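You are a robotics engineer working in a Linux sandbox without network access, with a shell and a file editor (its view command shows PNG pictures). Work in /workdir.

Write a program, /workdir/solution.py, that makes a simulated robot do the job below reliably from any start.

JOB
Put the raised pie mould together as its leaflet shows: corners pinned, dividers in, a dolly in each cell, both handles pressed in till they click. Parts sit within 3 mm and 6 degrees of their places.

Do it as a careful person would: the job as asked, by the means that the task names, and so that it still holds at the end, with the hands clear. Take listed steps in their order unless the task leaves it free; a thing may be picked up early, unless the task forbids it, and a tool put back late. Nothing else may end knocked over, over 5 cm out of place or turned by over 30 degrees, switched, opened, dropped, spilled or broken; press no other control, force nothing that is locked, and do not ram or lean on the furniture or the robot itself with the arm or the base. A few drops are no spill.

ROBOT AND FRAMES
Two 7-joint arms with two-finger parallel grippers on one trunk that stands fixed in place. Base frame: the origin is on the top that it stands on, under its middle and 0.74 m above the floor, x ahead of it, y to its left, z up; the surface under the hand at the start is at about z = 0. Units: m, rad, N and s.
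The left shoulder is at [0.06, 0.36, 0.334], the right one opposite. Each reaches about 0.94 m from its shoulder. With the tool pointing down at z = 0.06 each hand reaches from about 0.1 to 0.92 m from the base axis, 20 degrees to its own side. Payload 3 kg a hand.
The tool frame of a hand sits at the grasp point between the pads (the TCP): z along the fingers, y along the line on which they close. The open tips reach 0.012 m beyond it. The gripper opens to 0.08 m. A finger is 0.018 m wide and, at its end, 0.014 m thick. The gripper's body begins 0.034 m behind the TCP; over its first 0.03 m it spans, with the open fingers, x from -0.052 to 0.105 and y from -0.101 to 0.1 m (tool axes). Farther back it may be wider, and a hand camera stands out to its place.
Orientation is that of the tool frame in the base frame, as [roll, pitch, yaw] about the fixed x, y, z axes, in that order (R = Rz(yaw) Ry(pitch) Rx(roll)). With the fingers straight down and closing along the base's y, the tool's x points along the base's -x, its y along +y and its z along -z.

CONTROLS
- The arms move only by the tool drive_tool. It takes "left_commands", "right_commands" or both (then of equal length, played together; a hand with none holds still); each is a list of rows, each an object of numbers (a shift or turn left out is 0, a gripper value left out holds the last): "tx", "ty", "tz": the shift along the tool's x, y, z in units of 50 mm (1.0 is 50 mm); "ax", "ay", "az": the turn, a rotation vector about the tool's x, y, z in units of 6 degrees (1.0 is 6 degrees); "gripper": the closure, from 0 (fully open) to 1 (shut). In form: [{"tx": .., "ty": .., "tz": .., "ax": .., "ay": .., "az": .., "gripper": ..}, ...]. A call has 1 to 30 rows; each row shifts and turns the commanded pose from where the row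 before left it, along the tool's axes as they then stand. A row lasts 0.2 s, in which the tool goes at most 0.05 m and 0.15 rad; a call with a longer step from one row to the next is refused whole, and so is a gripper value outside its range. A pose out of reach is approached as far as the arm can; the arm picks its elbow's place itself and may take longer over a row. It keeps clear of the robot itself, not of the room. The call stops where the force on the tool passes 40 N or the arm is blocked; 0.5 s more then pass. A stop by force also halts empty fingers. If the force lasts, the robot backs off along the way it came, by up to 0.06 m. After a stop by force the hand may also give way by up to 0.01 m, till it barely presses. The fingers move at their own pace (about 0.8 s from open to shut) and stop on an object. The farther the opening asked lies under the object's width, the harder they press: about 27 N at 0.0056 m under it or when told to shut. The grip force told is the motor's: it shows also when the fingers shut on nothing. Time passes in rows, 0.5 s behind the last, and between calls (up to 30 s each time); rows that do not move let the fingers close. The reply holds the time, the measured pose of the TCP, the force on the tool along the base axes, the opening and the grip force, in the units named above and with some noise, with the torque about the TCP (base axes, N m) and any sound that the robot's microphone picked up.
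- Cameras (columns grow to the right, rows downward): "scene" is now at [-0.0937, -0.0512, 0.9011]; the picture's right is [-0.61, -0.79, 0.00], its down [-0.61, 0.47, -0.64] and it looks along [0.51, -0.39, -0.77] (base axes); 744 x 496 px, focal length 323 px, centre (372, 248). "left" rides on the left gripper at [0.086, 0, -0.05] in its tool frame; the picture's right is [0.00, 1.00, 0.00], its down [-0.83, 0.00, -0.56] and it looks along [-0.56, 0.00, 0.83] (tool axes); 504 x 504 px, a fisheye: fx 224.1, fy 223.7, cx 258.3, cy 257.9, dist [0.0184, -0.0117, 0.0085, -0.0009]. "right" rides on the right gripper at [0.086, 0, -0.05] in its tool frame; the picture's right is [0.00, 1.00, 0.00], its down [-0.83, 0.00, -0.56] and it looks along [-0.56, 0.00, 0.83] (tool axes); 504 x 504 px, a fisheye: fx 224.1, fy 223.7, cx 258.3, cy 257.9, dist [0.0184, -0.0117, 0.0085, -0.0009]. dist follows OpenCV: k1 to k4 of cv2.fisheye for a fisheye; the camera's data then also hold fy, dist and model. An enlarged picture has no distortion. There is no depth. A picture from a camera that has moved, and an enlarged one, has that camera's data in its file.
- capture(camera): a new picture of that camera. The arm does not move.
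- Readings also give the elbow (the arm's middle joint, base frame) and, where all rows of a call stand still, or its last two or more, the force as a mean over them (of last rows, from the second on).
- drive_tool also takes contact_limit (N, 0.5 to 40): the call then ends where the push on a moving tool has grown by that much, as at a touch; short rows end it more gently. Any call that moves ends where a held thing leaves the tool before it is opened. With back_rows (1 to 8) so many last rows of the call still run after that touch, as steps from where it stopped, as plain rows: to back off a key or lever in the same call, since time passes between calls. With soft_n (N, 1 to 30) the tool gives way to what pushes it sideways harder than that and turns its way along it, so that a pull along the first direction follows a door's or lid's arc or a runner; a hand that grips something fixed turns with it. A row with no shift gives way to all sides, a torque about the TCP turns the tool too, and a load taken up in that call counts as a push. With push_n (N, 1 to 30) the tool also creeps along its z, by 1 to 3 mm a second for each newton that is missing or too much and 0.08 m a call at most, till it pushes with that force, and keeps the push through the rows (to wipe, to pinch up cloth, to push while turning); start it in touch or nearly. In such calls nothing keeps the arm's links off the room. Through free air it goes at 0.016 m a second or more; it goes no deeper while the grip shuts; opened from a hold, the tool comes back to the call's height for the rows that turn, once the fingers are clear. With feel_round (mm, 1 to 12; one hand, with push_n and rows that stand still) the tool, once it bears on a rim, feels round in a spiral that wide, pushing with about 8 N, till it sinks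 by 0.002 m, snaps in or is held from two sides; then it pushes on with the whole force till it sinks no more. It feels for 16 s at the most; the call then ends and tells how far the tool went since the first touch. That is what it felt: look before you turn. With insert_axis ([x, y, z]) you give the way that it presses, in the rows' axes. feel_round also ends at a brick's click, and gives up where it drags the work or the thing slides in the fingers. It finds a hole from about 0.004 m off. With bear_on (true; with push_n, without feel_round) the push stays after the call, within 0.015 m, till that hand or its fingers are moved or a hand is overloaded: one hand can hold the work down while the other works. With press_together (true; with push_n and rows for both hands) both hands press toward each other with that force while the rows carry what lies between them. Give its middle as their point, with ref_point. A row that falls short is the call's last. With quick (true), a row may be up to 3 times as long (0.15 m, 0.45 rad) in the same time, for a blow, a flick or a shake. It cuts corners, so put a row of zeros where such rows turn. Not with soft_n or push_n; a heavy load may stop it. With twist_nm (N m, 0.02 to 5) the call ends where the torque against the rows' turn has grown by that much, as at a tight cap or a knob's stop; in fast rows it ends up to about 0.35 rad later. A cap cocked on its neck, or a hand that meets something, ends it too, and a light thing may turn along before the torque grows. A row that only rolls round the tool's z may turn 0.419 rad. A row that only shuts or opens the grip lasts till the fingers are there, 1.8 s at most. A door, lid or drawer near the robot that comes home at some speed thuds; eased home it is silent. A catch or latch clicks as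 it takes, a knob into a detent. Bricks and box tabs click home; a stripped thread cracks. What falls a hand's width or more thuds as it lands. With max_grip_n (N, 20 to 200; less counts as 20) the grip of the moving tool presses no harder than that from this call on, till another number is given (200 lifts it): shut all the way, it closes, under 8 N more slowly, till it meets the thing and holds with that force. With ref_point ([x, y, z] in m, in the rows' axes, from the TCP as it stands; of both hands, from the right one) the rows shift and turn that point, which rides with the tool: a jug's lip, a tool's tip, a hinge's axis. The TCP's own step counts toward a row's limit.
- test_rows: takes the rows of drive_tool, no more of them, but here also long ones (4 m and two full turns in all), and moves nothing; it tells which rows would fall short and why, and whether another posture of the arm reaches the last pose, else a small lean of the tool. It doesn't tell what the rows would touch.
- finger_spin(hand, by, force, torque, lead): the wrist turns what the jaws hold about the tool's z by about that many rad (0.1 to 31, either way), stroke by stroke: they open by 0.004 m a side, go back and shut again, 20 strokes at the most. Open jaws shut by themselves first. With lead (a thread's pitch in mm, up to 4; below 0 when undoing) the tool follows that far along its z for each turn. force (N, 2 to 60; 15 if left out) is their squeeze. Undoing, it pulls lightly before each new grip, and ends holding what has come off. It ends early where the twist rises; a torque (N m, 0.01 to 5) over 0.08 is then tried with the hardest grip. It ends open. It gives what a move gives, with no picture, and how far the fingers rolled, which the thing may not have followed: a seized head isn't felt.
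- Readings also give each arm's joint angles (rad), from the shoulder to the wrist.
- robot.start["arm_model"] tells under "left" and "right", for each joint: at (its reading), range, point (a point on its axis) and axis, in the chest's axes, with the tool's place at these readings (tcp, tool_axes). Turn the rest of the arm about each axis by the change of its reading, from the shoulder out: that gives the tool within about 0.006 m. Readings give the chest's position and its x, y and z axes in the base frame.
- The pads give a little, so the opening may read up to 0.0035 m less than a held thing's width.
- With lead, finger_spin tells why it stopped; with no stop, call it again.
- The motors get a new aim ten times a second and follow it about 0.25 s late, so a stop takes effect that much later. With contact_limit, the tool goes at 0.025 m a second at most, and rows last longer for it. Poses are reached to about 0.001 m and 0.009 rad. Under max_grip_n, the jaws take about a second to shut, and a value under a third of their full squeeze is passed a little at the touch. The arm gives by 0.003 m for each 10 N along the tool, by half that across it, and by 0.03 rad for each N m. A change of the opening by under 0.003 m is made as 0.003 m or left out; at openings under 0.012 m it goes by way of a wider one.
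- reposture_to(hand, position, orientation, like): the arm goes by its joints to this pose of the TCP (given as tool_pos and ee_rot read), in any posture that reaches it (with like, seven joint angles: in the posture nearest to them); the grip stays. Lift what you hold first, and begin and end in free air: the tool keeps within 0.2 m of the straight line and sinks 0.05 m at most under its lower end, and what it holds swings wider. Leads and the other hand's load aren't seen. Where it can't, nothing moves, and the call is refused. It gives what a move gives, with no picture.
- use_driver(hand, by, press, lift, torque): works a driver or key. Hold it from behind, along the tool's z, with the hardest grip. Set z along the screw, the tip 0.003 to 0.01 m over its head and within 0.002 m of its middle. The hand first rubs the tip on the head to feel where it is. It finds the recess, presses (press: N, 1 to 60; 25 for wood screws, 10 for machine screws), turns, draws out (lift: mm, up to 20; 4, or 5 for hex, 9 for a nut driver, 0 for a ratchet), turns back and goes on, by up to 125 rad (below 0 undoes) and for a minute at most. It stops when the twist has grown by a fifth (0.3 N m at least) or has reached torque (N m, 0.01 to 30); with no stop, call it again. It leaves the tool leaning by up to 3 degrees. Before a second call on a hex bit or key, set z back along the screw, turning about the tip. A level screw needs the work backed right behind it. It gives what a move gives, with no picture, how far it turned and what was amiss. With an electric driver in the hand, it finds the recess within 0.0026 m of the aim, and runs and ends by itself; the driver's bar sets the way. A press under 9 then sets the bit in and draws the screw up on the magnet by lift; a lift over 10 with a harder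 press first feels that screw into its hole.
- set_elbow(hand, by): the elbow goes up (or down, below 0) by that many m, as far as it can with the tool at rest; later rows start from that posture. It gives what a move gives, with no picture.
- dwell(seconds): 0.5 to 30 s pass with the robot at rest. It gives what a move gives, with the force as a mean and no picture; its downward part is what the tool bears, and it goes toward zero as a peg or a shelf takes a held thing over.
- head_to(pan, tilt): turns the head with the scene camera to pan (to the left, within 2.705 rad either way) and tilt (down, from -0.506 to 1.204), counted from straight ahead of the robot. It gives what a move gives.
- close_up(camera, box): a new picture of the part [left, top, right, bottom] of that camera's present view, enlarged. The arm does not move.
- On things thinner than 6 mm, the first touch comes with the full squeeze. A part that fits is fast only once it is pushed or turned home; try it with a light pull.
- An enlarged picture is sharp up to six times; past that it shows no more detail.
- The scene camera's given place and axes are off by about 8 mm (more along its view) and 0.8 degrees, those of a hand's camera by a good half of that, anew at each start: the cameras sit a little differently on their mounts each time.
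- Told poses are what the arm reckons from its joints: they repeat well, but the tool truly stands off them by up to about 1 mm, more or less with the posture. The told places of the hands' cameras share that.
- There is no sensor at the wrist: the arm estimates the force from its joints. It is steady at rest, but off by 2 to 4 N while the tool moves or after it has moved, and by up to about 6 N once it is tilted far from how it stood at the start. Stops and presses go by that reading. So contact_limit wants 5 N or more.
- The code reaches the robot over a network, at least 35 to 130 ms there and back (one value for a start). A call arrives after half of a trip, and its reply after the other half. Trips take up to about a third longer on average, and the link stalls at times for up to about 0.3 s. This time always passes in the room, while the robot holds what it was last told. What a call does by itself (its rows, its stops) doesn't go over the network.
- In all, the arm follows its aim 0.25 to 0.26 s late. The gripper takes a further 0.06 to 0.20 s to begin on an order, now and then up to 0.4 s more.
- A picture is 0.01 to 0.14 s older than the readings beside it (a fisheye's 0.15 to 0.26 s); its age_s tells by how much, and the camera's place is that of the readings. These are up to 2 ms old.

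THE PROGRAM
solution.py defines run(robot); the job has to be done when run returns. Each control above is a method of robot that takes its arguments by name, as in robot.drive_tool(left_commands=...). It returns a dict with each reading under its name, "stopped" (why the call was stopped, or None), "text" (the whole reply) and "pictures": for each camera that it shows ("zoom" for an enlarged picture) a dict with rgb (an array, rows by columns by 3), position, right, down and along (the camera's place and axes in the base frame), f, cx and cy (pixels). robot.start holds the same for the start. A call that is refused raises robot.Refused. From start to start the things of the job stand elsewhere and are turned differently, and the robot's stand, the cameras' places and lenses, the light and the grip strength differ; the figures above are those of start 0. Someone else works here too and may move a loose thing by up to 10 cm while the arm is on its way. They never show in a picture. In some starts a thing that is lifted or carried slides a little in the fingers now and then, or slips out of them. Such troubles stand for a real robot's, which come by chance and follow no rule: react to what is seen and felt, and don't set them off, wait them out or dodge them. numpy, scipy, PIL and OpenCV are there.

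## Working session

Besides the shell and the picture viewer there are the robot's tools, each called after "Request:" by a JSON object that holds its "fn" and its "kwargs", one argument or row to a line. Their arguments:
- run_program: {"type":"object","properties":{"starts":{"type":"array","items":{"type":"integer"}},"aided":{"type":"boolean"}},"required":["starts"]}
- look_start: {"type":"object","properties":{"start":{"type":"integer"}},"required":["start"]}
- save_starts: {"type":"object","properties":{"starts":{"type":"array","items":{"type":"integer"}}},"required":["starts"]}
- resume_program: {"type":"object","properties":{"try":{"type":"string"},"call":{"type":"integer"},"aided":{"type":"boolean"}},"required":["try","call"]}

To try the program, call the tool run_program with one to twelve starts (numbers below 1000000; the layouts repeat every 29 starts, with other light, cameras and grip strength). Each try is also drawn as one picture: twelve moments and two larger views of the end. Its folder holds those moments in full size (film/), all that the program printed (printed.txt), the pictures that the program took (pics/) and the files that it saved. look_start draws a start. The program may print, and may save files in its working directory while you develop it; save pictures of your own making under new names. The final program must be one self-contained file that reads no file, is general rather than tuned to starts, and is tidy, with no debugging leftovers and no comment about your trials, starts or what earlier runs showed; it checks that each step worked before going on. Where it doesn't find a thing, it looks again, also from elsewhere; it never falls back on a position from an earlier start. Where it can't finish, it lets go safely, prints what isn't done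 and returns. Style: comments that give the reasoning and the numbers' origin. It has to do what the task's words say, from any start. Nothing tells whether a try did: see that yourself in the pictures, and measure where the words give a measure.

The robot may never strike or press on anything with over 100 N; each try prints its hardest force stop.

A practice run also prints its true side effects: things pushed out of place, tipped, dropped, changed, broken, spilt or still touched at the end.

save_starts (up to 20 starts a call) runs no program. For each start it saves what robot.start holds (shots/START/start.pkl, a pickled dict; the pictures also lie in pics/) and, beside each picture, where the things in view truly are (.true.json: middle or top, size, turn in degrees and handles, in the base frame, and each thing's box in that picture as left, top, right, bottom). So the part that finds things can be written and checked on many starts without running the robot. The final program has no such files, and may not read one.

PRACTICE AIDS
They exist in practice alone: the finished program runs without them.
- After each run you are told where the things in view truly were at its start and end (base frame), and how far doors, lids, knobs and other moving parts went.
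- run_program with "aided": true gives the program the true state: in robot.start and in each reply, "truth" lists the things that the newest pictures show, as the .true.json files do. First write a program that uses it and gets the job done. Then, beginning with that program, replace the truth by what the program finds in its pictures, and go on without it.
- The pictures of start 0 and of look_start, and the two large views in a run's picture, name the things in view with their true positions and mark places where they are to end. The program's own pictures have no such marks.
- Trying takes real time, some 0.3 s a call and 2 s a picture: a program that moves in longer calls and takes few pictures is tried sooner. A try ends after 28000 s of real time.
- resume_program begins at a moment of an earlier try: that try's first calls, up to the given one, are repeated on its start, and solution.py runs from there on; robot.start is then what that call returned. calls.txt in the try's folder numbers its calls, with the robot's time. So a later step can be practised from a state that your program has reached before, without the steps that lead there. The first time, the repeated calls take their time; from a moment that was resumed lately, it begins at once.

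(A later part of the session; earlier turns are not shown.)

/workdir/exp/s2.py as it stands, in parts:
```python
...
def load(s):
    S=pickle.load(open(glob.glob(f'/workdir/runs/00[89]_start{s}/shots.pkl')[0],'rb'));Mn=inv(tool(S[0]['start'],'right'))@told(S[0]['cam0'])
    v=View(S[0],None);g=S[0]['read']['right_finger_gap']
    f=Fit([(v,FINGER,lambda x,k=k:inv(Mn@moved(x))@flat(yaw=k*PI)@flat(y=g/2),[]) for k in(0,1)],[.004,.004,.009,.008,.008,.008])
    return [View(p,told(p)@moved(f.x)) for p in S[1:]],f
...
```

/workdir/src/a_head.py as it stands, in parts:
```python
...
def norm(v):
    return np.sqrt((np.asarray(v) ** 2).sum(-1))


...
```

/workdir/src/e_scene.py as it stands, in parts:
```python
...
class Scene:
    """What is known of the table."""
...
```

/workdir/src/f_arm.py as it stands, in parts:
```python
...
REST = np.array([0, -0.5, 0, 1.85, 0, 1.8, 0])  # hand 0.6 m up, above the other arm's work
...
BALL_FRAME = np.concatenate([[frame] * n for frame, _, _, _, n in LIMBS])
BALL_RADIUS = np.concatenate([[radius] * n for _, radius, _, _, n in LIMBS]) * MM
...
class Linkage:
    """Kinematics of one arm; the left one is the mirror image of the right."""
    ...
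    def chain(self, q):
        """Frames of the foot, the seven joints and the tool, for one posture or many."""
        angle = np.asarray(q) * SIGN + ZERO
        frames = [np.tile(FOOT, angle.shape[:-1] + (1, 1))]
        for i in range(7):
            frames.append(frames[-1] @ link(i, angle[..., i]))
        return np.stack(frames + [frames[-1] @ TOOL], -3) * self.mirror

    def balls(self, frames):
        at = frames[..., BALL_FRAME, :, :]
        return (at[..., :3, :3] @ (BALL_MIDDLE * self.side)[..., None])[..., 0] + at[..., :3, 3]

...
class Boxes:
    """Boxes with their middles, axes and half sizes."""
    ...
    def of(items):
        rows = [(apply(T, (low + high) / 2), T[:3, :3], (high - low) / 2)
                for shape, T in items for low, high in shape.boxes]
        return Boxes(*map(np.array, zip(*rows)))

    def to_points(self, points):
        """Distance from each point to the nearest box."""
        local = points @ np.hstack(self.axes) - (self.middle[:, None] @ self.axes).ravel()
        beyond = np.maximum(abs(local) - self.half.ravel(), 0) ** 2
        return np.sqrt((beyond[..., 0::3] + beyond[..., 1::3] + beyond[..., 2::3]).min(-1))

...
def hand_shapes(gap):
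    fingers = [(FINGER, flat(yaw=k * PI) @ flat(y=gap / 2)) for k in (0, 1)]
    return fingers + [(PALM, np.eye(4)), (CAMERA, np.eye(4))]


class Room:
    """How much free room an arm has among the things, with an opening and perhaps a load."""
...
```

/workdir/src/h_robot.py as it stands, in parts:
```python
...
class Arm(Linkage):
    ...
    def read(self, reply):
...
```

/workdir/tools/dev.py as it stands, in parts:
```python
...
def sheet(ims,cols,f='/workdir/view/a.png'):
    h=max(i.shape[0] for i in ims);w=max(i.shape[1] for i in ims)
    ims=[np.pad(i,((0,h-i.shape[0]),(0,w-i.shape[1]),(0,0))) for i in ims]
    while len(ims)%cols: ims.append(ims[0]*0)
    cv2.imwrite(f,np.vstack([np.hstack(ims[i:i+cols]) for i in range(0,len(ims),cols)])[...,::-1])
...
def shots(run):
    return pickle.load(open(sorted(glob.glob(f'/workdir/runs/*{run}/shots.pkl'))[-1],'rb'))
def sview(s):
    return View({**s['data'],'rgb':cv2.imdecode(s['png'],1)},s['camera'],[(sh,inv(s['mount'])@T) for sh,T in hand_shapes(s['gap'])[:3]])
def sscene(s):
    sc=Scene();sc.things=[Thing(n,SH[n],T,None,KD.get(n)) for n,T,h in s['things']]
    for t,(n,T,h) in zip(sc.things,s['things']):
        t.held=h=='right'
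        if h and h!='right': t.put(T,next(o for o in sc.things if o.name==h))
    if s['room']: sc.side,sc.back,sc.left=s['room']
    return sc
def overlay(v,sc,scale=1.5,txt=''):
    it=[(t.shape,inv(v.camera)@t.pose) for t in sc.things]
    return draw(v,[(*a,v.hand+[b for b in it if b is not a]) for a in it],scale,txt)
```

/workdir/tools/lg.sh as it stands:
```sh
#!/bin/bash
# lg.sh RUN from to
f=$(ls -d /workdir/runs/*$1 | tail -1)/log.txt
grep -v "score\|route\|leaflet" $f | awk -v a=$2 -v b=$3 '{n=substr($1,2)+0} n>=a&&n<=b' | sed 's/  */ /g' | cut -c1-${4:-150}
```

View /workdir/view/a.png

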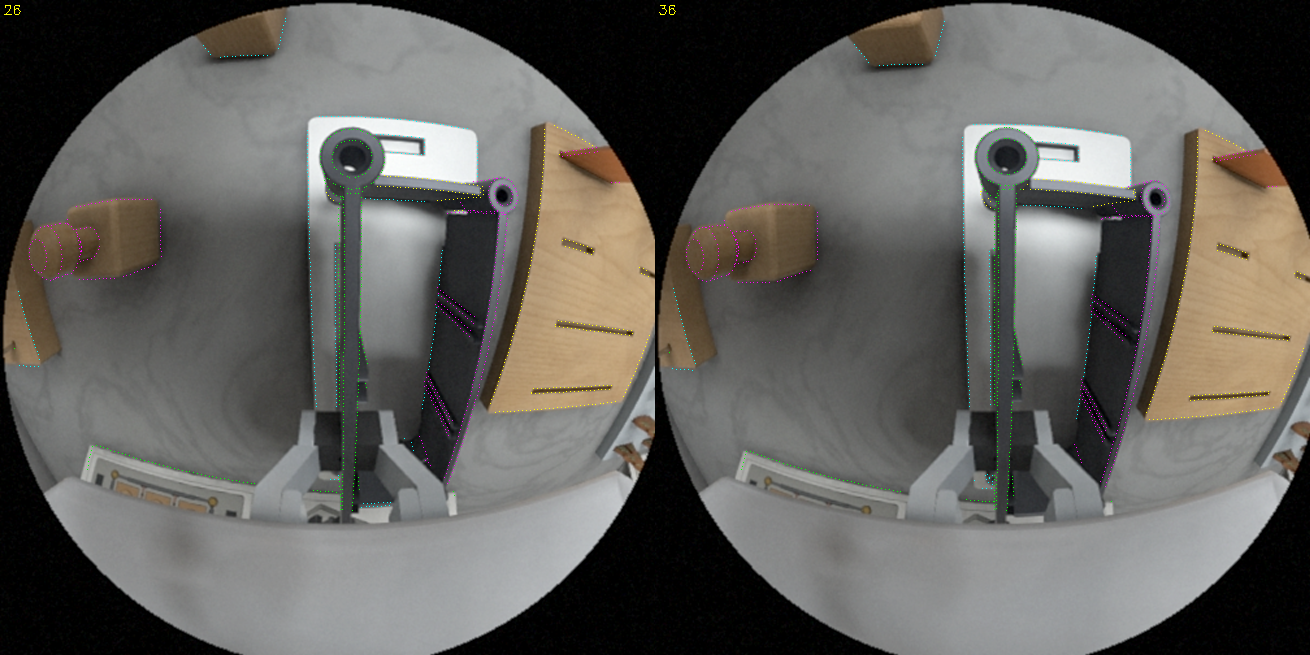

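```bash
cd /workdir && cat > exp/l1.py <<'E'
import re,glob,sys,numpy as np
np.set_printoptions(precision=1,suppress=True,linewidth=200)
for f in sorted(glob.glob('/workdir/runs/%s_*/log.txt'%sys.argv[1])):
    R=re.findall(r'\[(\d+)\]    fit (.*?) held \[(.*?)\] sup (\S+)',open(f).read())
    for a,b in zip(R[::2],R[1::2]):
        if float(b[3])>float(a[3])+.07 or float(a[3])<.35: print(f.split('/')[-2],a[0],a[1],np.array(a[2].split(),float),a[3],np.array(b[2].split(),float),b[3])
E
python exp/l1.py '01[56]'; grep -h -B3 "STOP\|slipped" runs/016_start{43,50}/log.txt | cut -c1-170
```

```text
015_start34 88 handle [ 0.8  0.2 -0.1 -0.6 15.9 -2.7] 0.34 [  5.4  -0.   -2.    4.5 -45.5  -2.9] 0.32
015_start34 89 handle [ -1.1  -0.2   0.1  -2.4 -11.8   1. ] 0.72 [ -0.7  -0.2  -0.1  -1.6 -32.5   2.8] 0.82
015_start34 93 handle [-2.1  0.4  0.3 -6.9 -1.3 -7.6] 0.43 [ -0.2   0.6  -0.5  -6.9 -31.8  -7.9] 0.78
015_start34 102 handle [ -0.6  -0.5   0.1 -12.3  -4.5  -1. ] 0.54 [  0.5  -0.5   1.5   2.5 -91.3   2.4] 0.64
015_start34 115 handle [ 1.3 -0.  -0.8  0.7 45.3  6.5] 0.24 [  -0.4   -0.     0.7   -7.5 -204.8   -5.9] 0.00
015_start41 30 long wall [-0.4  0.2 -0.4  0.1  7.2 -3.8] 0.63 [  0.3   0.1  -0.7  -0.7 -24.1  -4.4] 0.71
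015_start41 99 handle [-1.2 -0.1  1.  -2.4 -9.  -0.1] 0.71 [-1.6 -0.   1.3 -0.7  1.5 -4.2] 0.85
015_start41 108 handle [-0.6 -0.1  0.3  6.   3.5  6.7] 0.50 [  0.8  -0.1  -0.1   3.6 -29.9   2.2] 0.71
015_start52 68 divider [ 0.6  0.3  0.1  0.6 -6.5 -0.2] 0.20 [ 1.   0.4 -0.8  0.8 -6.8 -1.7] 0.65
015_start52 70 divider [-0.1  0.2  0.6  1.9  2.4 -2.3] 0.70 [-0.7  0.1  1.1  1.1  6.4 -2. ] 0.79
016_start40 104 handle [ -0.3   0.1   0.1  -1.7 -10.1   4.3] 0.51 [  0.   -0.1   1.6  -6.2 -95.9   9.6] 0.72
016_start42 109 handle [ 0.7 -0.3  0.2  0.7 -0.4 10.5] 0.49 [  1.2  -0.    0.3  -3.8 -83.9   1. ] 0.63
016_start42 121 handle [  1.2   0.3  -0.1 -13.3  15.5  -1.2] 0.24 [  -5.    -0.    11.6    5.1 -132.5   -3. ] 0.74
016_start43 79 divider [ 0.4 -0.2  0.1  1.4 10.9 -3.8] 0.57 [-1.6 -0.2  1.5  1.6 35.4 -3. ] 0.65
016_start46 92 divider [0.7 0.2 0.8 0.3 8.2 3.7] 0.35 [-7.8  0.   8.6  3.   2.8 -0.4] 0.80
016_start46 114 handle [ 0.3 -0.3  0.6  3.7 -2.2  4.7] 0.42 [  -1.1   -0.1   11.4    2.3 -288.7   -2.9] 0.71
016_start48 12 short wall [ -1.6  -0.1  -1.2  14.7  24.7 -12.5] 0.32 [-5.7 -0.4 13.1  7.9  5.  -7.1] 0.64
016_start49 69 divider [-0.1 -0.4  0.3  2.6  2.8  5.2] 0.60 [ 1.8 -0.4 -2.1  6.8 47.4  7.8] 0.67
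016_start49 70 divider [ 0.3  0.3  1.1 -8.  -3.1 -4.6] 0.11 [ -1.2   0.4   2.5  -8.2 -54.9  -4.8] 0.83
016_start49 98 handle [  0.3  -0.    0.5  -2.  -13.3  -3.5] 0.51 [ 1.1  0.2 -0.  -1.5 -6.9 -5.9] 0.72
016_start49 100 handle [ 0.1 -0.   0.   1.1 -8.1 -3.8] 0.69 [ 0.3 -0.2 -0.2 -1.5  5.5 -2.2] 0.78
016_start49 104 handle [-0.4 -0.3 -0.1  5.  -5.   3.4] 0.51 [ 0.4 -0.  -0.6  1.5  2.3  5.5] 0.75
016_start49 110 handle [-0.2  0.3  0.1 -4.2 -0.4 -3.8] 0.68 [-0.8  0.3  0.4 -2.9  3.9 -6.4] 0.78
016_start49 112 handle [ 0.1  0.1  0.6 -4.2 -6.2  2.7] 0.57 [-0.1  0.1  0.  -3.5 11.9  0.4] 0.79
016_start49 119 handle [-0.7 -0.1  0.2 -3.5  0.  -1.6] 0.51 [  0.3  -0.1   0.4  -2.6 -26.9  -0.7] 0.79
016_start49 124 handle [-1.2 -0.   0.2 -1.6 -0.6  1.4] 0.59 [ -5.1  -0.1  12.    4.9 -86.4  -0.4] 0.68
016_start50 28 long wall [  0.4   0.3  -1.1  -0.7 -14.2   1.5] 0.57 [ 0.3  0.1 -0.5 30.2 -7.5  6.6] 0.66
016_start50 69 divider [-0.1 -0.1 -0.3 -3.4 -0.9  4. ] 0.54 [ 0.1 -0.1 -0.1 -3.5 -5.5  3.9] 0.64
016_start53 19 short wall [-0.8  0.   1.   0.7 -4.5 -7.8] 0.49 [-1.2 -0.1  2.2  6.6 10.5 -4.6] 0.59
016_start53 20 short wall [ 0.7 -0.2 -0.6 -3.3  1.2 -5.9] 0.50 [-0.3 -0.2  0.4 -2.1 -1.8 -8.9] 0.63
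016_start53 72 pin [  0.    0.    0.3 -10.4   7.6  -1.2] 0.63 [-3.1  0.1  2.1 -9.1 37.8 -1. ] 0.75
016_start53 129 handle [ 0.1  0.1  0.9 -4.8 -5.3  0.9] 0.64 [-1.3  0.1  1.8 -6.3  6.5  2.3] 0.76
016_start55 73 divider [  0.1  -0.2   0.2 -10.2   6.8 -12. ] 0.68 [ -0.4  -0.2   0.6  -9.8  12.9 -12. ] 0.80
016_start81 100 handle [-0.3  0.3 -0.6  2.  16.3  0.9] 0.64 [ 0.5  0.1 -1.1  3.3  9.5  2.2] 0.86
016_start81 104 handle [-1.1 -0.  -0.4  9.6 -6.8 -2.2] 0.51 [ -1.5  -0.1   6.5   2.6 172.3  -1.9] 0.61
016_start81 110 handle [-0.4  0.3  0.3 -1.9  7.6 -7.2] 0.51 [  1.2   0.2  -0.6   2.8 -15.1  -3.4] 0.88
[38]       miss [ 0.7 -0.4 -0.3] lag [-0.2 -1.1] [-8. -1. -0.] [ 0.1  0.3 -1.3]
[38]       miss [-0.2 -0.1 -0.4] lag [ 0.5 -1.2] [-8. -1. -0.] [ 0.9 -0.2  0.1]
[38]    seat [-1.888  0.057 10.138] [ 1.1 -0.7  2.7]
[38] STOP stopped in row 6 (right hand): the arm was blocked (forearm on something outside); the commanded pose is now the measured one [-0.4  1.4 -0.9] 0.004
--
[87]    fit handle  [ 0.4  1.4 -0.5 30.  -1.6 -1.5] sup 0.83 n 212
[87]       miss [0.  0.2 0.1] lag [ 0.5 -0.3] [ 1. -3.  3.] [ 0.2  0.  -1.9]
[87]    gap 0.0481 [ 0.2  0.  -1.7]
[87] STOP stopped in row 5 (right hand): the held thing left the tool; the commanded pose is now the measured one [-1.5  0.6 -1. ] 0.0
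[87] TROUBLE the handle has slipped out of the fingers
```

```bash
cd /workdir && for r in 42 46 49; do echo == $r; grep -v "score\|route\|leaflet\|miss" runs/016_start$r/log.txt | grep -B14 "TROUBLE the handle does not" | sed 's/  */ /g' | cut -c1-150; done
```

```text
== 42
[122] press 0.0453 [-1. 3.6 24. ] 0
[122] press 0.0451 [ 0.4 4.1 26.6] 0
[122] press 0.0446 [ 1.4 -0.4 29. ] 0
[123] fit handle [ 1.1 1.4 0.2 -63.1 24.3 4.5] sup 0.26 n 198
[123] press 0.0492 [ 0.8 0.5 -0.4] 0
[123] press 0.0473 [ 1.2 -0.3 -0.6] 0
[123] press 0.0449 [ 2. -0.4 0.2] 0
[123] press 0.043 [ 2.8 -0.1 1.7] 0
[123] press 0.0412 [ 1.8 -0.3 1. ] 0
[123] press 0.0397 [ 3.1 0.6 -0.2] 0
[123] press 0.0377 [2.4 1.3 0.8] 0
[123] press 0.0355 [2.4 0.6 2.3] 0
[123] press 0.0334 [ 3.1 -0.7 -0.7] 0
[123] patted -0.02289665692171293 [ 3. -0.6 -0.6]
[123] TROUBLE the handle does not sit in its place
== 46
[115] press 0.0433 [ 0.1 1.3 21. ] 0
[115] press 0.0422 [ 2.9 2.3 21.7] 0
[115] press 0.0414 [ 4.9 2.5 23.2] 0
[116] fit handle [ 0.1 1.8 0.1 -36. 2.5 -1.8] sup 0.05 n 249
[116] press 0.0497 [-1.9 -0.5 1.4] 0
[116] press 0.0478 [-2.3 0. 1.8] 0
[116] press 0.0456 [-1.9 -0.1 1.6] 0
[116] press 0.0436 [-2.5 0. 2.2] 0
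[116] press 0.0409 [-2.4 -1.1 2.1] 0
[116] press 0.0394 [-1.4 0.1 3.8] 0
[116] press 0.0372 [-2. -0.5 3.1] 0
[116] press 0.0353 [-1.7 0.2 2.5] 0
[116] press 0.0331 [-2. 0.1 2.5] 0
[116] patted -0.023071359880474845 [-2. 0.2 2.5]
[116] TROUBLE the handle does not sit in its place
== 49
[125] press 0.0474 [-1.1 3. 19.5] 1
[125] press 0.0472 [ 1.2 4.4 23.6] 1
[125] press 0.047 [-3.6 -3.3 33.8] 1
[126] fit handle [ 1.4 1.7 0.4 -36.4 22.2 13.3] sup 0.22 n 137
[126] press 0.0503 [-0.6 1.5 -0.1] 1
[126] press 0.0483 [-0.6 1. 0. ] 1
[126] press 0.0466 [-0.9 1. 0.4] 1
[126] press 0.0445 [-1.9 1.1 0.5] 1
[126] press 0.0428 [-1.7 0.8 0.6] 1
[126] press 0.0409 [-1.9 0.5 0. ] 1
[126] press 0.0388 [-1.4 0.7 0. ] 1
[126] press 0.0366 [-1.7 0.6 0.3] 1
[126] press 0.0348 [-1.8 1.1 -0.2] 1
[126] patted -0.02137549207342771 [-1.8 1.8 -0.4]
[126] TROUBLE the handle does not sit in its place
```

```bash
cd /workdir && tools/lg.sh 016_start46 111 115 | grep -v miss; tools/lg.sh 016_start49 108 125 | grep -v "miss\|dolly\|rack\|block"; cat > tools/mv.py <<'E'
# mv.py cols scale run:idx ...   (idx+ = overlay with the next shot's scene)
exec(open('/workdir/tools/dev.py').read())
sc=float(sys.argv[2]);ims=[];C={}
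for a in sys.argv[3:]:
    r,ii=a.split(':')
    if r not in C: C[r]=shots(r)
    for i in ii.split(','):
        s=C[r][int(i)];ims.append(overlay(sview(s),sscene(s) if sc>0 else Scene(),abs(sc),r+':'+i))
sheet(ims,int(sys.argv[1]))
E
python tools/mv.py 3 .8 016_start46:113,114,91 016_start49:123,124 016_start48:11
```

```text
[111] fit handle [ 0.3 0.2 -1.2 -19.4 -9.5 -7.5] sup 0.65 n 206
[111] gap 0.0474 [-2.6 1.6 -0.8]
[112] fit handle held [ -0.8 -0. 0.3 3.4 -31.2 -2.3] sup 0.52 n 83
[112] fit handle held [ -1.9 -0. 12.1 -2.2 -288. 3.1] sup 0.52 n 68
[112] fit base [ 0.1 0.9 -1.4 0.1 0.6 0.2] sup 0.62 n 1258
[113] fit handle held [ 1.3 0.3 -1.1 -3.6 12.8 -3.9] sup 0.77 n 92
[113] fit handle held [-2.7 0.2 12.4 -6.7 -9.7 1.6] sup 0.61 n 104
[113] fit base alone [-0.2 0. 0.2 -0. -0.2 0.5] sup 0.54 n 167
[113] seat [-0.087 0.614 7. ] [-1.6 -0.3 -0.1]
[114] fit handle held [ 0.3 -0.3 0.6 3.7 -2.2 4.7] sup 0.42 n 84
[114] fit handle held [ -1.1 -0.1 11.4 2.3 -288.7 -2.9] sup 0.71 n 66
[114] fit base [-0.2 0.2 -1.3 0.2 0.8 -0.9] sup 0.61 n 1281
[115] fit handle held [ -0.4 -0.3 0.7 -5.5 -12.2 7. ] sup 0.45 n 180
[115] fit handle held [ 0.7 0. 3.4 12.7 -91.7 -12.5] sup 0.38 n 244
[115] fit base alone [ 0.4 0. 0.2 0.1 -0.2 -0.2] sup 0.63 n 291
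[115] seat [ 0.347 -0.093 0.024] [-1.4 -1.1 1.2]
[115] press 0.0487 [-0.6 0.6 1.2] 0
[115] press 0.0466 [-0.3 0. 1.5] 0
[115] press 0.0453 [-1.1 -0.7 4.6] 0
[115] press 0.0451 [-3. 0.1 12. ] 0
[115] press 0.0445 [-0.7 0. 13.8] 0
[115] press 0.0441 [-0.4 0.3 19. ] 0
[115] press 0.0433 [ 0.1 1.3 21. ] 0
[115] press 0.0422 [ 2.9 2.3 21.7] 0
[115] press 0.0414 [ 4.9 2.5 23.2] 0
[109] fit base [-1.1 0.6 -1.9 1.2 0.4 6.2] sup 0.56 n 1238
[109] MOVE handle base [0.12 0. ] cost 0.7 lean 0.46 [ 0.8 0.2 -0. 1.8 0.2 1.4 0.7] [ 1.7 -0.3 -0.8 2.8 -0.6 1.1 -0.2] t 633.8
[110] fit handle held [-0.2 0.3 0.1 -4.2 -0.4 -3.8] sup 0.68 n 93
[110] fit handle held [-0.8 0.3 0.4 -2.9 3.9 -6.4] sup 0.78 n 92
[110] fit base [ 1.4 0.3 -0.3 -3.3 2.5 -2.6] sup 0.55 n 1796
[111] fit handle held [ 0. -0.3 0. -0.7 -13.3 -3.9] sup 0.70 n 206
[111] fit handle held [ 0.2 -0.4 -0.2 -2. -12.8 -3.8] sup 0.69 n 206
[111] fit base alone [-0.2 0.1 0.2 -0.4 -1.2 -3. ] sup 0.55 n 266
[111] seat [0.161 0.077 6.326] [-0.7 3. -0.4]
[112] fit handle held [ 0.1 0.1 0.6 -4.2 -6.2 2.7] sup 0.57 n 94
[112] fit handle held [-0.1 0.1 0. -3.5 11.9 0.4] sup 0.79 n 94
[112] fit base [ 0.6 -0.1 0.1 -3.3 3.9 4.3] sup 0.54 n 1815
[113] fit handle held [ 0.2 0.1 -0.1 2.1 -12.1 -0.9] sup 0.71 n 206
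[113] fit handle held [ 0.3 0.1 -0.1 1.9 -13. -1.6] sup 0.70 n 207
[113] fit base alone [ 0.7 0.1 -0.4 0.6 1.3 -4.1] sup 0.75 n 317
[113] seat [0.02 0.576 0.186] [-0.7 1.7 2.4]
[113] press 0.0417 [-0.9 0.6 7.9] 0
[113] press 0.0416 [-0.8 -0.2 15.4] 0
[113] HEARD heard: snap 660.8
[113] press 0.0404 [-0.4 -3.4 22.1] 1
[114] fit handle [ 0.2 0.2 -0.6 8.8 1.2 -0.7] sup 0.82 n 194
[114] tow 5.860709918425832 None None
[114] off posture [-0.143 -0.013 0.141 -0.002 -0.016 0.006 0.011]
[116] fit handle [ 1.3 -0.1 -1.2 1.1 2.1 -2.6] sup 0.71 n 195
[116] gap 0.016 [-0.8 1.2 -0.2]
[117] fit handle held [ 1. -0.1 -0.5 12.5 -19. -1.6] sup 0.78 n 108
[117] fit handle held [ 0.2 -0.2 0.3 -1. -48.3 -4.1] sup 0.79 n 88
[118] fit handle held [ -0.6 -0.2 0.1 -13.4 -5. -2.6] sup 0.72 n 151
[118] fit handle held [ 1.5 -0. 8.2 -6.3 -57.2 -16.8] sup 0.50 n 132
[118] seat [ 0.504 -0.571 5.291] [-0.6 1.3 -0.3]
[119] fit handle held [-0.7 -0.1 0.2 -3.5 0. -1.6] sup 0.51 n 104
[119] fit handle held [ 0.3 -0.1 0.4 -2.6 -26.9 -0.7] sup 0.79 n 90
[120] fit handle held [-0.5 0.2 -0.4 0.4 26.5 0.3] sup 0.75 n 152
[120] fit handle held [-0.5 0.2 -0.4 0.1 28.9 0.1] sup 0.75 n 152
[120] seat [-0.014 0.654 0.387] [-0.6 0.4 1.7]
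[121] fit handle [ 0.9 -0.2 -0.3 -0.6 -8.6 0.4] sup 0.83 n 211
[121] MOVE handle base [-0.12 0. ] cost 3.5 lean 0.30 [ 1.3 1. -1.7 2.5 0.9 1.3 -0.9] [ 1.7 -0.5 -2. 2.7 2.6 -0.4 -1.4] t 709.3
[123] fit handle [ 0.1 0.5 0.1 9.7 7.4 10.4] sup 0.80 n 207
[123] gap 0.048 [-1.3 1.3 -0.5]
[123] refused it found no way there; nothing [ 1.269 0.923 -1.684 2.557 0.838 1.281 -0.885] [ 2.2 -0.296 -1.436 2.555 2.023 -0.39 -1.299]
[123] refused it found no way there; nothing [ 1.733 0.312 -1.557 2.557 1.426 0.442 -1.086] [ 2.2 -0.296 -1.436 2.555 2.023 -0.39 -1.299]
[123] off posture [-0.123 0.002 0.122 -0.004 0.024 -0.002 -0.026]
[123] refused it found no way there; nothing [ 1.843 0.01 -1.374 2.552 1.749 0.024 -1.218] [ 2.2 -0.296 -1.436 2.555 2.023 -0.39 -1.299]
[123] off posture [-0.047 -0.052 0.071 0.023 -0.141 -0.032 0.152]
[123] off posture [-0.038 -0.034 0.063 0.019 -0.105 -0.014 0.123]
[124] fit handle held [-1.2 -0. 0.2 -1.6 -0.6 1.4] sup 0.59 n 80
[124] fit handle held [ -5.1 -0.1 12. 4.9 -86.4 -0.4] sup 0.68 n 56
[124] fit base [-0.8 -0.3 0.7 3.2 1.5 6.8] sup 0.57 n 1335
[125] fit handle held [ 0.3 0.2 0.6 -8.7 -1.5 2.8] sup 0.46 n 235
[125] fit handle held [ -1.2 0.4 3.6 -7.5 -123.2 4.7] sup 0.36 n 194
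[125] fit base alone [ 0.2 0.1 -0.1 -0.5 -0.1 -6.2] sup 0.18 n 23
[125] seat [ 0.749 0.338 -0.341] [-1.4 1.5 -0.3]
[125] press 0.0519 [-1.5 1.6 -0.1] 1
[125] press 0.0497 [-0.3 1.7 -0.1] 1
[125] press 0.0478 [-0.7 1.5 0.5] 1
[125] press 0.0475 [-0.9 1.7 7.2] 1
[125] press 0.0475 [-1.2 2.2 11.9] 1
[125] press 0.0474 [-1.1 3. 19.5] 1
[125] press 0.0472 [ 1.2 4.4 23.6] 1
[125] press 0.047 [-3.6 -3.3 33.8] 1
```

View /workdir/view/a.png

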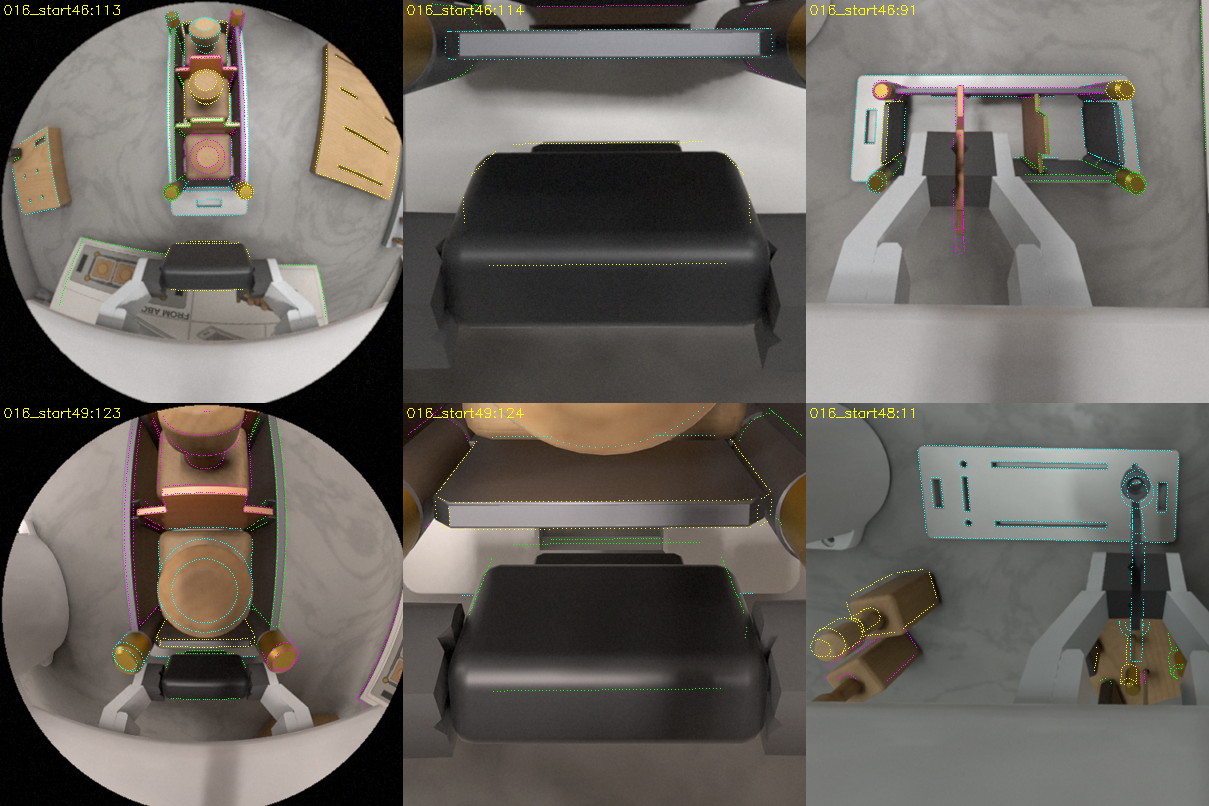

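```bash
cd /workdir && cat > tools/st.py <<'E'
# st.py runglob: insertion attempts per part
import re,glob,sys,numpy as np
for f in sorted(glob.glob('/workdir/runs/%s*/log.txt'%sys.argv[1])):
    out=[]
    for blk in open(f).read().split(' MOVE ')[1:]:
        h=[float(x.split()[2]) for x in re.findall(r'seat \[(.*?)\]',blk)]
        out.append({'sh':'S','lo':'L','pi':'P','di':'V','do':'D','ha':'H'}[blk[:2]]+('' if ' base ' in blk[:20] else '*')+','.join('%d'%round(v) for v in h if v>1.5 or len(h)>1)+'b'*blk.count('binds')+'p'*blk.count('patted')+'!'*blk.count('TROUBLE'))
    print(f.split('/')[-2][4:],' '.join(out))
E
python tools/st.py '01[56]'; head -c 700 $(ls shots/*/pics/*scene*.true.json | head -1); echo; for r in 67 48; do grep -v "score\|route\|leaflet\|fit" runs/016_start$r/log.txt | grep -m2 -B4 "TROUBLE" | sed 's/  */ /g' | cut -c1-170; done; grep -v "leaflet\|route" runs/016_start37/log.txt | head -50 | sed 's/  */ /g' | grep -A1 "base\|calib"
```

```text
start34 S S L L P P P P V! V V8,1b D D! D D H7,7,8,8,1 H*8,5,0b H! H8,0
start38 S S! S! S! S! S
start41 S S! S8,0 L Lb P P P P V9,8,11,0bbb V D D D H H* H7,8,1
start52 S S8,0 L9,8,1 L7,1b P P P P V V10,10,0bb D D D*! D*! D*! D*! D*
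start37 
start40 S S L L9,10,10,10,9,10! L10,1 P P P P V V D D D Hb H*6,6,-1 H
start42 S S L8,0 L9,0 P P P P V V11p!!! D D D H! H! H! H9,-1p!
start43 S S L9,1 L9,9,28,10! L10,12,10,1b P P P P V V9p! V! V! V! V
start46 S S L L10,7,9,10,10,11! L6,12,8,10,10,7! L2b P P P P V V D D D H7,0p!!!!
start48 S S! S! S* S! S! S! S! S
start49 S S L L P P P P V61,0 V D D D H7,8,6,7,8,8! H6,0 H*5,0 Hp!!!!
start50 S6,0 S L9,7,8,1 L P P P P V V D D D H!!!!
start53 S S L L8,9,7,7,9,9! L8,9,7,10,10,10! L9,1 P P P P V V D D D H H*9,0 H6,6,6,-1
start55 S S L8,8,10,7,9,10! Lb L10,1 P P P P V V10p!!!!
start67 S S! S! S! S8,8! S
start81 S S L L7,9,10,10,10,10! L10,9,1 P P P P V3 V D D D* D H H* H
{"time_s": 0.0, "things": [{"name": "mould base", "centre": [0.377, -0.489, 0.007], "size": [0.272, 0.1, 0.014], "yaw": -89.0, "tilt": 0, "foot_top_z": [0.0, 0.014], "box": [348, 253, 398, 307]}, {"name": "long mould wall", "centre": [0.344, -0.222, 0.044], "size": [0.195, 0.015, 0.068], "yaw": -85.0, "tilt": 0, "foot_top_z": [0.01, 0.078], "box": [295, 294, 351, 342]}, {"name": "short mould wall", "centre": [0.279, -0.172, 0.044], "size": [0.079, 0.015, 0.068], "yaw": -85.0, "tilt": 0, "foot_top_z": [0.01, 0.078], "box": [311, 336, 335, 361]}, {"name": "copper divider", "centre": [0.22, -0.177, 0.048], "size": [0.059, 0.003, 0.078], "yaw": -85.0, "tilt": 0, "foot_top_z": [0.009, 0.087], "bo
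[18] refused it found no way there; nothing [-0.19 -0.204 0.257 2.801 -2.143 -0.386 -1.852] [-0.655 0.106 0.074 2.815 -2.64 -0.358 -2.541]
[18] refused it found no way there; nothing [-0.33 -0.044 0.072 2.803 -2.402 -0.372 -2.183] [-0.655 0.106 0.074 2.815 -2.64 -0.358 -2.541]
[18] refused it found no way there; nothing [-0.405 0.033 -0.017 2.808 -2.51 -0.368 -2.372] [-0.655 0.106 0.074 2.815 -2.64 -0.358 -2.541]
[18] off posture [ 0.154 -0.012 -0.156 0.009 0.06 -0.009 -0.047]
[19] TROUBLE the arm fell short
--
[22] refused it found no way there; nothing [-0.576 0.058 0.045 2.836 -2.524 -0.339 -2.571] [-0.709 0.098 0.133 2.822 -2.653 -0.349 -2.513]
[22] refused it found no way there; nothing [-0.586 0.075 0.024 2.833 -2.573 -0.346 -2.562] [-0.709 0.098 0.133 2.822 -2.653 -0.349 -2.513]
[22] refused it found no way there; nothing [-0.586 0.075 0.024 2.833 -2.573 -0.346 -2.562] [-0.648 0.086 0.078 2.828 -2.613 -0.348 -2.538]
[22] refused it found no way there; nothing [-0.597 0.082 0.017 2.834 -2.578 -0.349 -2.578] [-0.709 0.098 0.133 2.822 -2.653 -0.349 -2.513]
[23] TROUBLE the arm fell short
[19] refused it found no way there; nothing [-1.948 -0.415 2.4 2.845 2.452 -0.419 -3.351] [-2.03 -0.403 2.56 2.815 2.537 -0.44 -3.445]
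[19] refused it found no way there; nothing [-1.948 -0.415 2.4 2.845 2.452 -0.419 -3.351] [-1.989 -0.409 2.48 2.83 2.494 -0.429 -3.398]
[19] refused it found no way there; nothing [-1.951 -0.417 2.402 2.843 2.454 -0.419 -3.353] [-2.03 -0.403 2.56 2.815 2.537 -0.44 -3.445]
[19] off posture [ 0.079 -0.014 -0.158 0.028 -0.083 0.021 0.092]
[20] TROUBLE the arm fell short
--
[24] refused it found no way there; nothing [-1.665 -0.831 1.367 2.585 -2.381 -0.23 0.977] [-1.594 -0.77 1.818 2.791 -2.678 -0.416 1.478]
[24] refused it found no way there; nothing [-1.621 -0.827 1.567 2.705 -2.44 -0.332 1.121] [-1.594 -0.77 1.818 2.791 -2.678 -0.416 1.478]
[24] refused it found no way there; nothing [-1.593 -0.829 1.656 2.766 -2.468 -0.387 1.194] [-1.594 -0.77 1.818 2.791 -2.678 -0.416 1.478]
[24] off posture [ 0.035 -0.092 -0.123 0.021 0.226 -0.022 -0.282]
[25] TROUBLE the arm fell short
[2] calibrate [-7.3 -0.9 -7.3 0.1 0. 9.2 0. 0. 0. 0. ] 0.25740795596867644 [0.28 0.12]
[5] side -0.799 0.61
--
[10] fit base [ 5.5 6.8 2. 0.1 0.8 -5.8] sup 0.34 n 625
[10] score 0.46
[10] fit base [-1.6 3.4 2. 0. 0.5 1.9] sup 0.33 n 632
[10] score 0.44
[10] fit base [-3.7 -1.5 0.2 -0.3 -0.1 -9.6] sup 0.23 n 620
[10] score 0.37
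[10] fit base [ 4.8 -8. 0.9 0. 0.6 -29.2] sup 0.21 n 621
[10] score 0.35
[10] fit base [ -0.5 3.3 -0. 0.1 0. -20.1] sup 0.26 n 556
[10] score 0.35
[10] find base 0 [0. 0.] 0.0
[10] TROUBLE the base is not to be seen
[14] fit base [ 1.8 1.6 1.3 0. 0.5 -5.6] sup 0.33 n 566
[14] score 0.59
[14] fit base [-6.4 3.9 1.1 -0. -0.2 -9. ] sup 0.33 n 568
[14] score 0.46
[14] fit base [-0.9 -2.7 -0.3 0.3 -0.1 -9.3] sup 0.27 n 551
[14] score 0.41
[14] fit base [ 0.6 0.1 -0.2 0. -0.1 22.3] sup 0.25 n 446
[14] score 0.40
[14] fit base [ -5.1 -2.9 -0.2 -0. -0.1 -11.2] sup 0.24 n 542
[14] score 0.39
[14] find base 0 [0. 0.] 0.0
[18] fit base [2.2 4.8 1.6 0.2 0.9 3. ] sup 0.30 n 624
[18] score 0.46
[18] fit base [ -4. 3.9 2. 0.1 0.6 -18.5] sup 0.31 n 632
[18] score 0.41
[18] fit base [-1.7 -0.2 -0.2 -0.2 -0.1 -4.7] sup 0.28 n 620
[18] score 0.38
[18] fit base [-2.6 -7.8 -0.4 0.1 -0.1 -1.5] sup 0.26 n 615
[18] score 0.36
[18] fit base [ 1.3 -3. -0.1 0. 0.1 -9.8] sup 0.23 n 417
[18] score 0.35
```

```bash
cd /workdir && cat > exp/k1.py <<'E'
exec(open('/workdir/tools/dev.py').read())
note=lambda *a:None
A=Linkage('right');H=[Boxes.of([s]) for s in hand_shapes(.01)]
def cl(q):
    F=A.chain(q[None]);b=A.balls(F)[0];r=BALL_RADIUS;tr=BALL_FRAME<=2
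    it=norm(b[-12:,None]-b[None,tr])-r[tr]-r[-12:,None];i,j=np.unravel_index(it.argmin(),it.shape)
    P=(b[:-9]-F[0,8,:3,3])@F[0,8,:3,:3];h=np.array([x.to_points(P)-r[:-9] for x in H]);k,l=np.unravel_index(h.argmin(),h.shape)
    return it.min()*1000,BALL_FRAME[-12:][i],j,h.min()*1000,k,l,F[0,8,2,3]*1000
rows=[]
for f in sorted(glob.glob('/workdir/runs/01[0-9]_*/shots.pkl')):
    for n,s in enumerate(pickle.load(open(f,'rb'))):
        c=cl(s['q'])
        if min(c[0],c[3])<36: rows.append((min(c[0],c[3]),f.split('/')[-2],n,np.round(c).astype(int),s['q'].round(2)))
for r in sorted(rows,key=lambda r:r[0]): print(*r[1:])
print(np.round(cl(np.array([-0.655,0.106,0.074,2.815,-2.64,-0.358,-2.541]))),np.round(cl(np.array([-2.03,-0.403,2.56,2.815,2.537,-0.44,-3.445]))))
for r,ii in(('016_start67',(17,18,22)),('016_start48',(19,24))):
    for i in ii: s=shots(r)[i];print(r,i,np.round(cl(s['q'])),s['q'])
E
OMP_NUM_THREADS=1 python exp/k1.py
```

```text
016_start42 17 [91  7  8 27  2  5 81] [-0.73  0.17 -0.14  2.8  -2.62 -0.35 -2.79]
016_start42 16 [92  7  8 29  2  5 94] [-0.71  0.12 -0.16  2.8  -2.66 -0.39 -2.74]
016_start48 39 [84  5 12 29  2  5 97] [-0.36  0.1  -0.38  2.83 -2.57 -0.38 -2.69]
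016_start40 114 [62  7 11 30  2  9 72] [ 1.18  0.09 -0.1   2.9   2.5  -0.15 -1.24]
016_start48 44 [92  7  8 30  2  5 97] [-0.52  0.09 -0.21  2.82 -2.6  -0.38 -2.64]
016_start42 18 [93  7  8 30  2  5 94] [-0.67  0.12 -0.17  2.79 -2.7  -0.39 -2.68]
016_start48 54 [ 89   7   8  30   2   5 105] [-0.74  0.04 -0.04  2.84 -2.63 -0.36 -2.6 ]
016_start48 49 [92  7  8 30  2  5 97] [-0.63  0.09 -0.1   2.82 -2.6  -0.37 -2.65]
016_start48 34 [ 92   7   8  31   2   5 101] [-0.71  0.08 -0.    2.82 -2.63 -0.38 -2.59]
016_start48 19 [ 42   7  16  32   2   8 111] [-1.95 -0.42  2.4   2.84  2.45 -0.42 -3.35]
016_start67 34 [32  5 12 32  2  5 84] [ 0.07  0.16 -0.72  2.87 -2.31 -0.37 -2.93]
016_start40 113 [60  7 11 33  2  9 59] [ 1.24  0.14 -0.16  2.89  2.48 -0.11 -1.21]
016_start67 32 [72  5 12 33  2  5 83] [-0.28  0.14 -0.35  2.84 -2.43 -0.33 -2.8 ]
016_start67 33 [72  5 12 33  2  5 83] [-0.28  0.14 -0.35  2.84 -2.43 -0.33 -2.8 ]
016_start67 38 [88  5 12 33  2  5 95] [-0.26  0.09 -0.3   2.83 -2.56 -0.36 -2.62]
016_start48 24 [ 37   7  16  33   2  16 101] [-1.56 -0.86  1.7   2.81 -2.45 -0.44  1.2 ]
015_start41 105 [44  7 16 33  3  1 57] [-2.4   0.19  0.55  2.86 -2.54 -0.05  1.51]
016_start67 30 [95  7  8 34  2  5 96] [-0.53  0.1  -0.04  2.81 -2.62 -0.36 -2.55]
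016_start67 18 [94  7  8 34  2  5 97] [-0.5   0.09 -0.08  2.82 -2.58 -0.37 -2.59]
016_start67 26 [94  7  8 34  2  5 97] [-0.58  0.09  0.02  2.82 -2.62 -0.36 -2.5 ]
016_start67 31 [96  7  8 34  2  5 83] [-0.57  0.15 -0.03  2.81 -2.56 -0.32 -2.63]
016_start40 112 [69  7 11 34  2  9 71] [ 1.16  0.1  -0.08  2.88  2.52 -0.15 -1.25]
016_start49 34 [ 68   7  16  34   2  16 126] [-0.26 -0.05  0.3   2.85 -2.57 -0.4  -2.14]
016_start67 22 [91  7 15 35  2  5 97] [-0.6   0.08  0.02  2.83 -2.58 -0.35 -2.58]
016_start49 44 [96  7  8 35  2  5 95] [ 0.4   0.14  0.45  2.79  2.61 -0.42 -0.29]
[92.  7.  8. 30.  2.  5. 95.] [58.  7. 16. 20.  2.  5. 98.]
016_start67 17 [104.   5.  18.  94.   2.  36.  96.] [-1.511  0.054  2.306  2.852 -0.344  0.511 -0.339]
016_start67 18 [94.  7.  8. 34.  2.  5. 97.] [-0.501  0.094 -0.082  2.824 -2.58  -0.367 -2.588]
016_start67 22 [91.  7. 15. 35.  2.  5. 97.] [-0.595  0.082  0.017  2.833 -2.576 -0.349 -2.576]
016_start48 19 [ 42.   7.  16.  32.   2.   8. 111.] [-1.951 -0.417  2.402  2.843  2.454 -0.419 -3.353]
016_start48 24 [ 37.   7.  16.  33.   2.  16. 101.] [-1.559 -0.862  1.695  2.812 -2.452 -0.438  1.196]
```

```bash
cd /workdir && cat > exp/k2.py <<'E'
exec(open('/workdir/tools/dev.py').read())
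note=lambda *a:None
A=Linkage('right');A.other=Linkage('left');A.other.q=REST
for f in sorted(glob.glob('/workdir/runs/%s_*/shots.pkl'%sys.argv[1])):
    S=pickle.load(open(f,'rb'));out=[]
    for n,s in enumerate(S):
        if n<6 or len(s['things'])<10: continue
        sc=sscene(s);R=Room(sc,A,s['gap']);b=A.balls(A.chain(s['q']));r=BALL_RADIUS
        a=(R.large.to_points(b)-r);c=R.small.to_points(b)-r;a[BALL_FRAME==0]=1;c[BALL_FRAME<=2]=1
        if min(a.min(),c.min())<.022: out.append('%d:%s%d(b%d)'%(n,'L' if a.min()<c.min() else 's',min(a.min(),c.min())*1000,np.minimum(a,c).argmin()))
    print(f.split('/')[-2],*out)
E
OMP_NUM_THREADS=1 python exp/k2.py '01[56]'; python - <<'E'
import pickle,numpy as np
S=pickle.load(open('/workdir/runs/016_start43/shots.pkl','rb'))
for i in range(29,39): print(i,S[i]['q'].round(2),S[i]['tool'][:3,3].round(3))
E
tools/lg.sh 016_start43 27 30 | grep MOVE
```

```text
015_start34
015_start38
015_start41
015_start52
016_start37
016_start40
016_start42
016_start43 47:L-6(b27)
016_start46
016_start48
016_start49 124:L14(b27) 125:L13(b27)
016_start50
016_start53
016_start55
016_start67
016_start81
29 [ 0.66  0.64  0.41  1.81 -0.56  1.18 -0.33] [0.395 0.105 0.099]
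30 [-0.51 -0.64  1.06  2.77  0.68  1.32 -0.14] [ 0.285 -0.203  0.187]
31 [-0.76 -0.36  1.4   2.81  0.66  0.96 -0.09] [ 0.285 -0.204  0.108]
32 [-0.47 -0.61  1.03  2.77  0.64  1.29 -0.11] [ 0.286 -0.204  0.187]
33 [-0.72 -0.3   1.34  2.82  0.61  0.92 -0.04] [ 0.285 -0.204  0.108]
34 [-0.45 -0.58  1.01  2.77  0.61  1.28 -0.07] [ 0.287 -0.203  0.187]
35 [-0.66 -0.28  1.29  2.83  0.59  0.89 -0.02] [ 0.282 -0.204  0.106]
36 [-0.42 -0.6   0.99  2.79  0.63  1.26 -0.09] [ 0.283 -0.206  0.187]
37 [-0.67 -0.26  1.28  2.83  0.58  0.88 -0.02] [ 0.286 -0.203  0.106]
38 [-0.19 -0.38  0.04  2.4  -0.03  1.41 -0.14] [ 0.42 -0.42  0.34]
[28] MOVE long wall base [0. 0.032] cost 1.6 lean 0.45 [ 0.6 0.5 0.4 1.8 -0.5 1.3 -0.4] [-0.6 -0.7 1.1 2.8 0.7 1.3 -0.2] t 165.0
```

```bash
cd /workdir && cat > /tmp/k.py <<'E'
exec(open('/workdir/tools/dev.py').read())
note=lambda *a:None
A=Linkage('right');A.other=Linkage('left');A.other.q=REST
for run,ii in(('016_start43',(30,36,37,41,42,43,44,45,46,47,48)),('016_start49',(123,124,125))):
  S=shots(run)
  for n in ii:
    s=S[n];sc=sscene(s);R=Room(sc,A,s['gap']);b=A.balls(A.chain(s['q']));r=BALL_RADIUS
    a=(R.large.to_points(b)-r);a[BALL_FRAME==0]=1;print(n,s['q'].round(2),s['tool'][2,3].round(3),a.argmin(),BALL_FRAME[a.argmin()],(a.min()*1000).round(),b[a.argmin()])
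E
python /tmp/k.py; tools/lg.sh 016_start43 38 49 | grep -v "fit\|miss"
```

```text
30 [-0.51 -0.64  1.06  2.77  0.68  1.32 -0.14] 0.187 25 3 102.0 [-0.062 -0.18   0.583]
36 [-0.42 -0.6   0.99  2.79  0.63  1.26 -0.09] 0.187 12 1 99.0 [ 0.027 -0.433  0.334]
37 [-0.67 -0.26  1.28  2.83  0.58  0.88 -0.02] 0.106 12 1 109.0 [ 0.011 -0.423  0.334]
41 [-0.51 -0.64  1.08  2.77  0.67  1.31 -0.13] 0.185 25 3 100.0 [-0.063 -0.178  0.581]
42 [-0.77 -0.36  1.41  2.81  0.68  0.95 -0.1 ] 0.106 25 3 113.0 [ 0.013 -0.19   0.614]
43 [-0.48 -0.59  1.04  2.77  0.63  1.29 -0.1 ] 0.186 12 1 101.0 [ 0.023 -0.431  0.334]
44 [-0.78 -0.27  1.38  2.81  0.58  0.92 -0.03] 0.104 12 1 115.0 [ 0.004 -0.417  0.334]
45 [-0.49 -0.58  1.04  2.76  0.63  1.3  -0.1 ] 0.186 12 1 101.0 [ 0.023 -0.431  0.334]
46 [-0.77 -0.25  1.37  2.8   0.55  0.92 -0.01] 0.105 12 1 115.0 [ 0.004 -0.417  0.334]
47 [-1.74  0.55  2.15  2.8  -0.25  1.12  0.65] 0.186 27 4 -6.0 [ 0.131 -0.538  0.604]
48 [-1.41  0.18  1.86  2.82  0.01  0.83  0.39] 0.105 27 4 105.0 [ 0.167 -0.427  0.64 ]
123 [ 1.7  -0.54 -1.93  2.73  2.5  -0.39 -1.29] 0.071 27 4 48.0 [ 0.146 -0.583  0.563]
124 [ 1.59 -0.66 -1.92  2.7   2.48 -0.44 -1.37] 0.071 27 4 15.0 [ 0.125 -0.616  0.534]
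125 [ 1.56 -0.67 -1.88  2.7   2.49 -0.47 -1.37] 0.077 27 4 13.0 [ 0.118 -0.618  0.534]
[38] seat [-1.888 0.057 10.138] [ 1.1 -0.7 2.7]
[38] STOP stopped in row 6 (right hand): the arm was blocked (forearm on something outside); the commanded pose is now the measured one [-0.4 1.4 -0.9
[38] TROUBLE the hand was stopped on its way up
[41] MOVE long wall base [0. 0.032] cost 0.7 lean 0.45 [ 0.8 0.2 -0. 1.8 0.2 1.4 0.7] [-0.5 -0.7 1.1 2.8 0.7 1.3 -0.2] t 247.5
[43] seat [-0.339 0.148 10.312] [ 1.4 -0.1 0.8]
[45] seat [ 0.21 0.023 12.13 ] [0.9 1.1 0.5]
[47] seat [-0.204 -0.194 10.419] [0.3 0.3 2.3]
[49] binds 0.0035667240679447577
[49] seat [-0.864 -0.065 1.467] [-1.4 0.1 -1.3]
```

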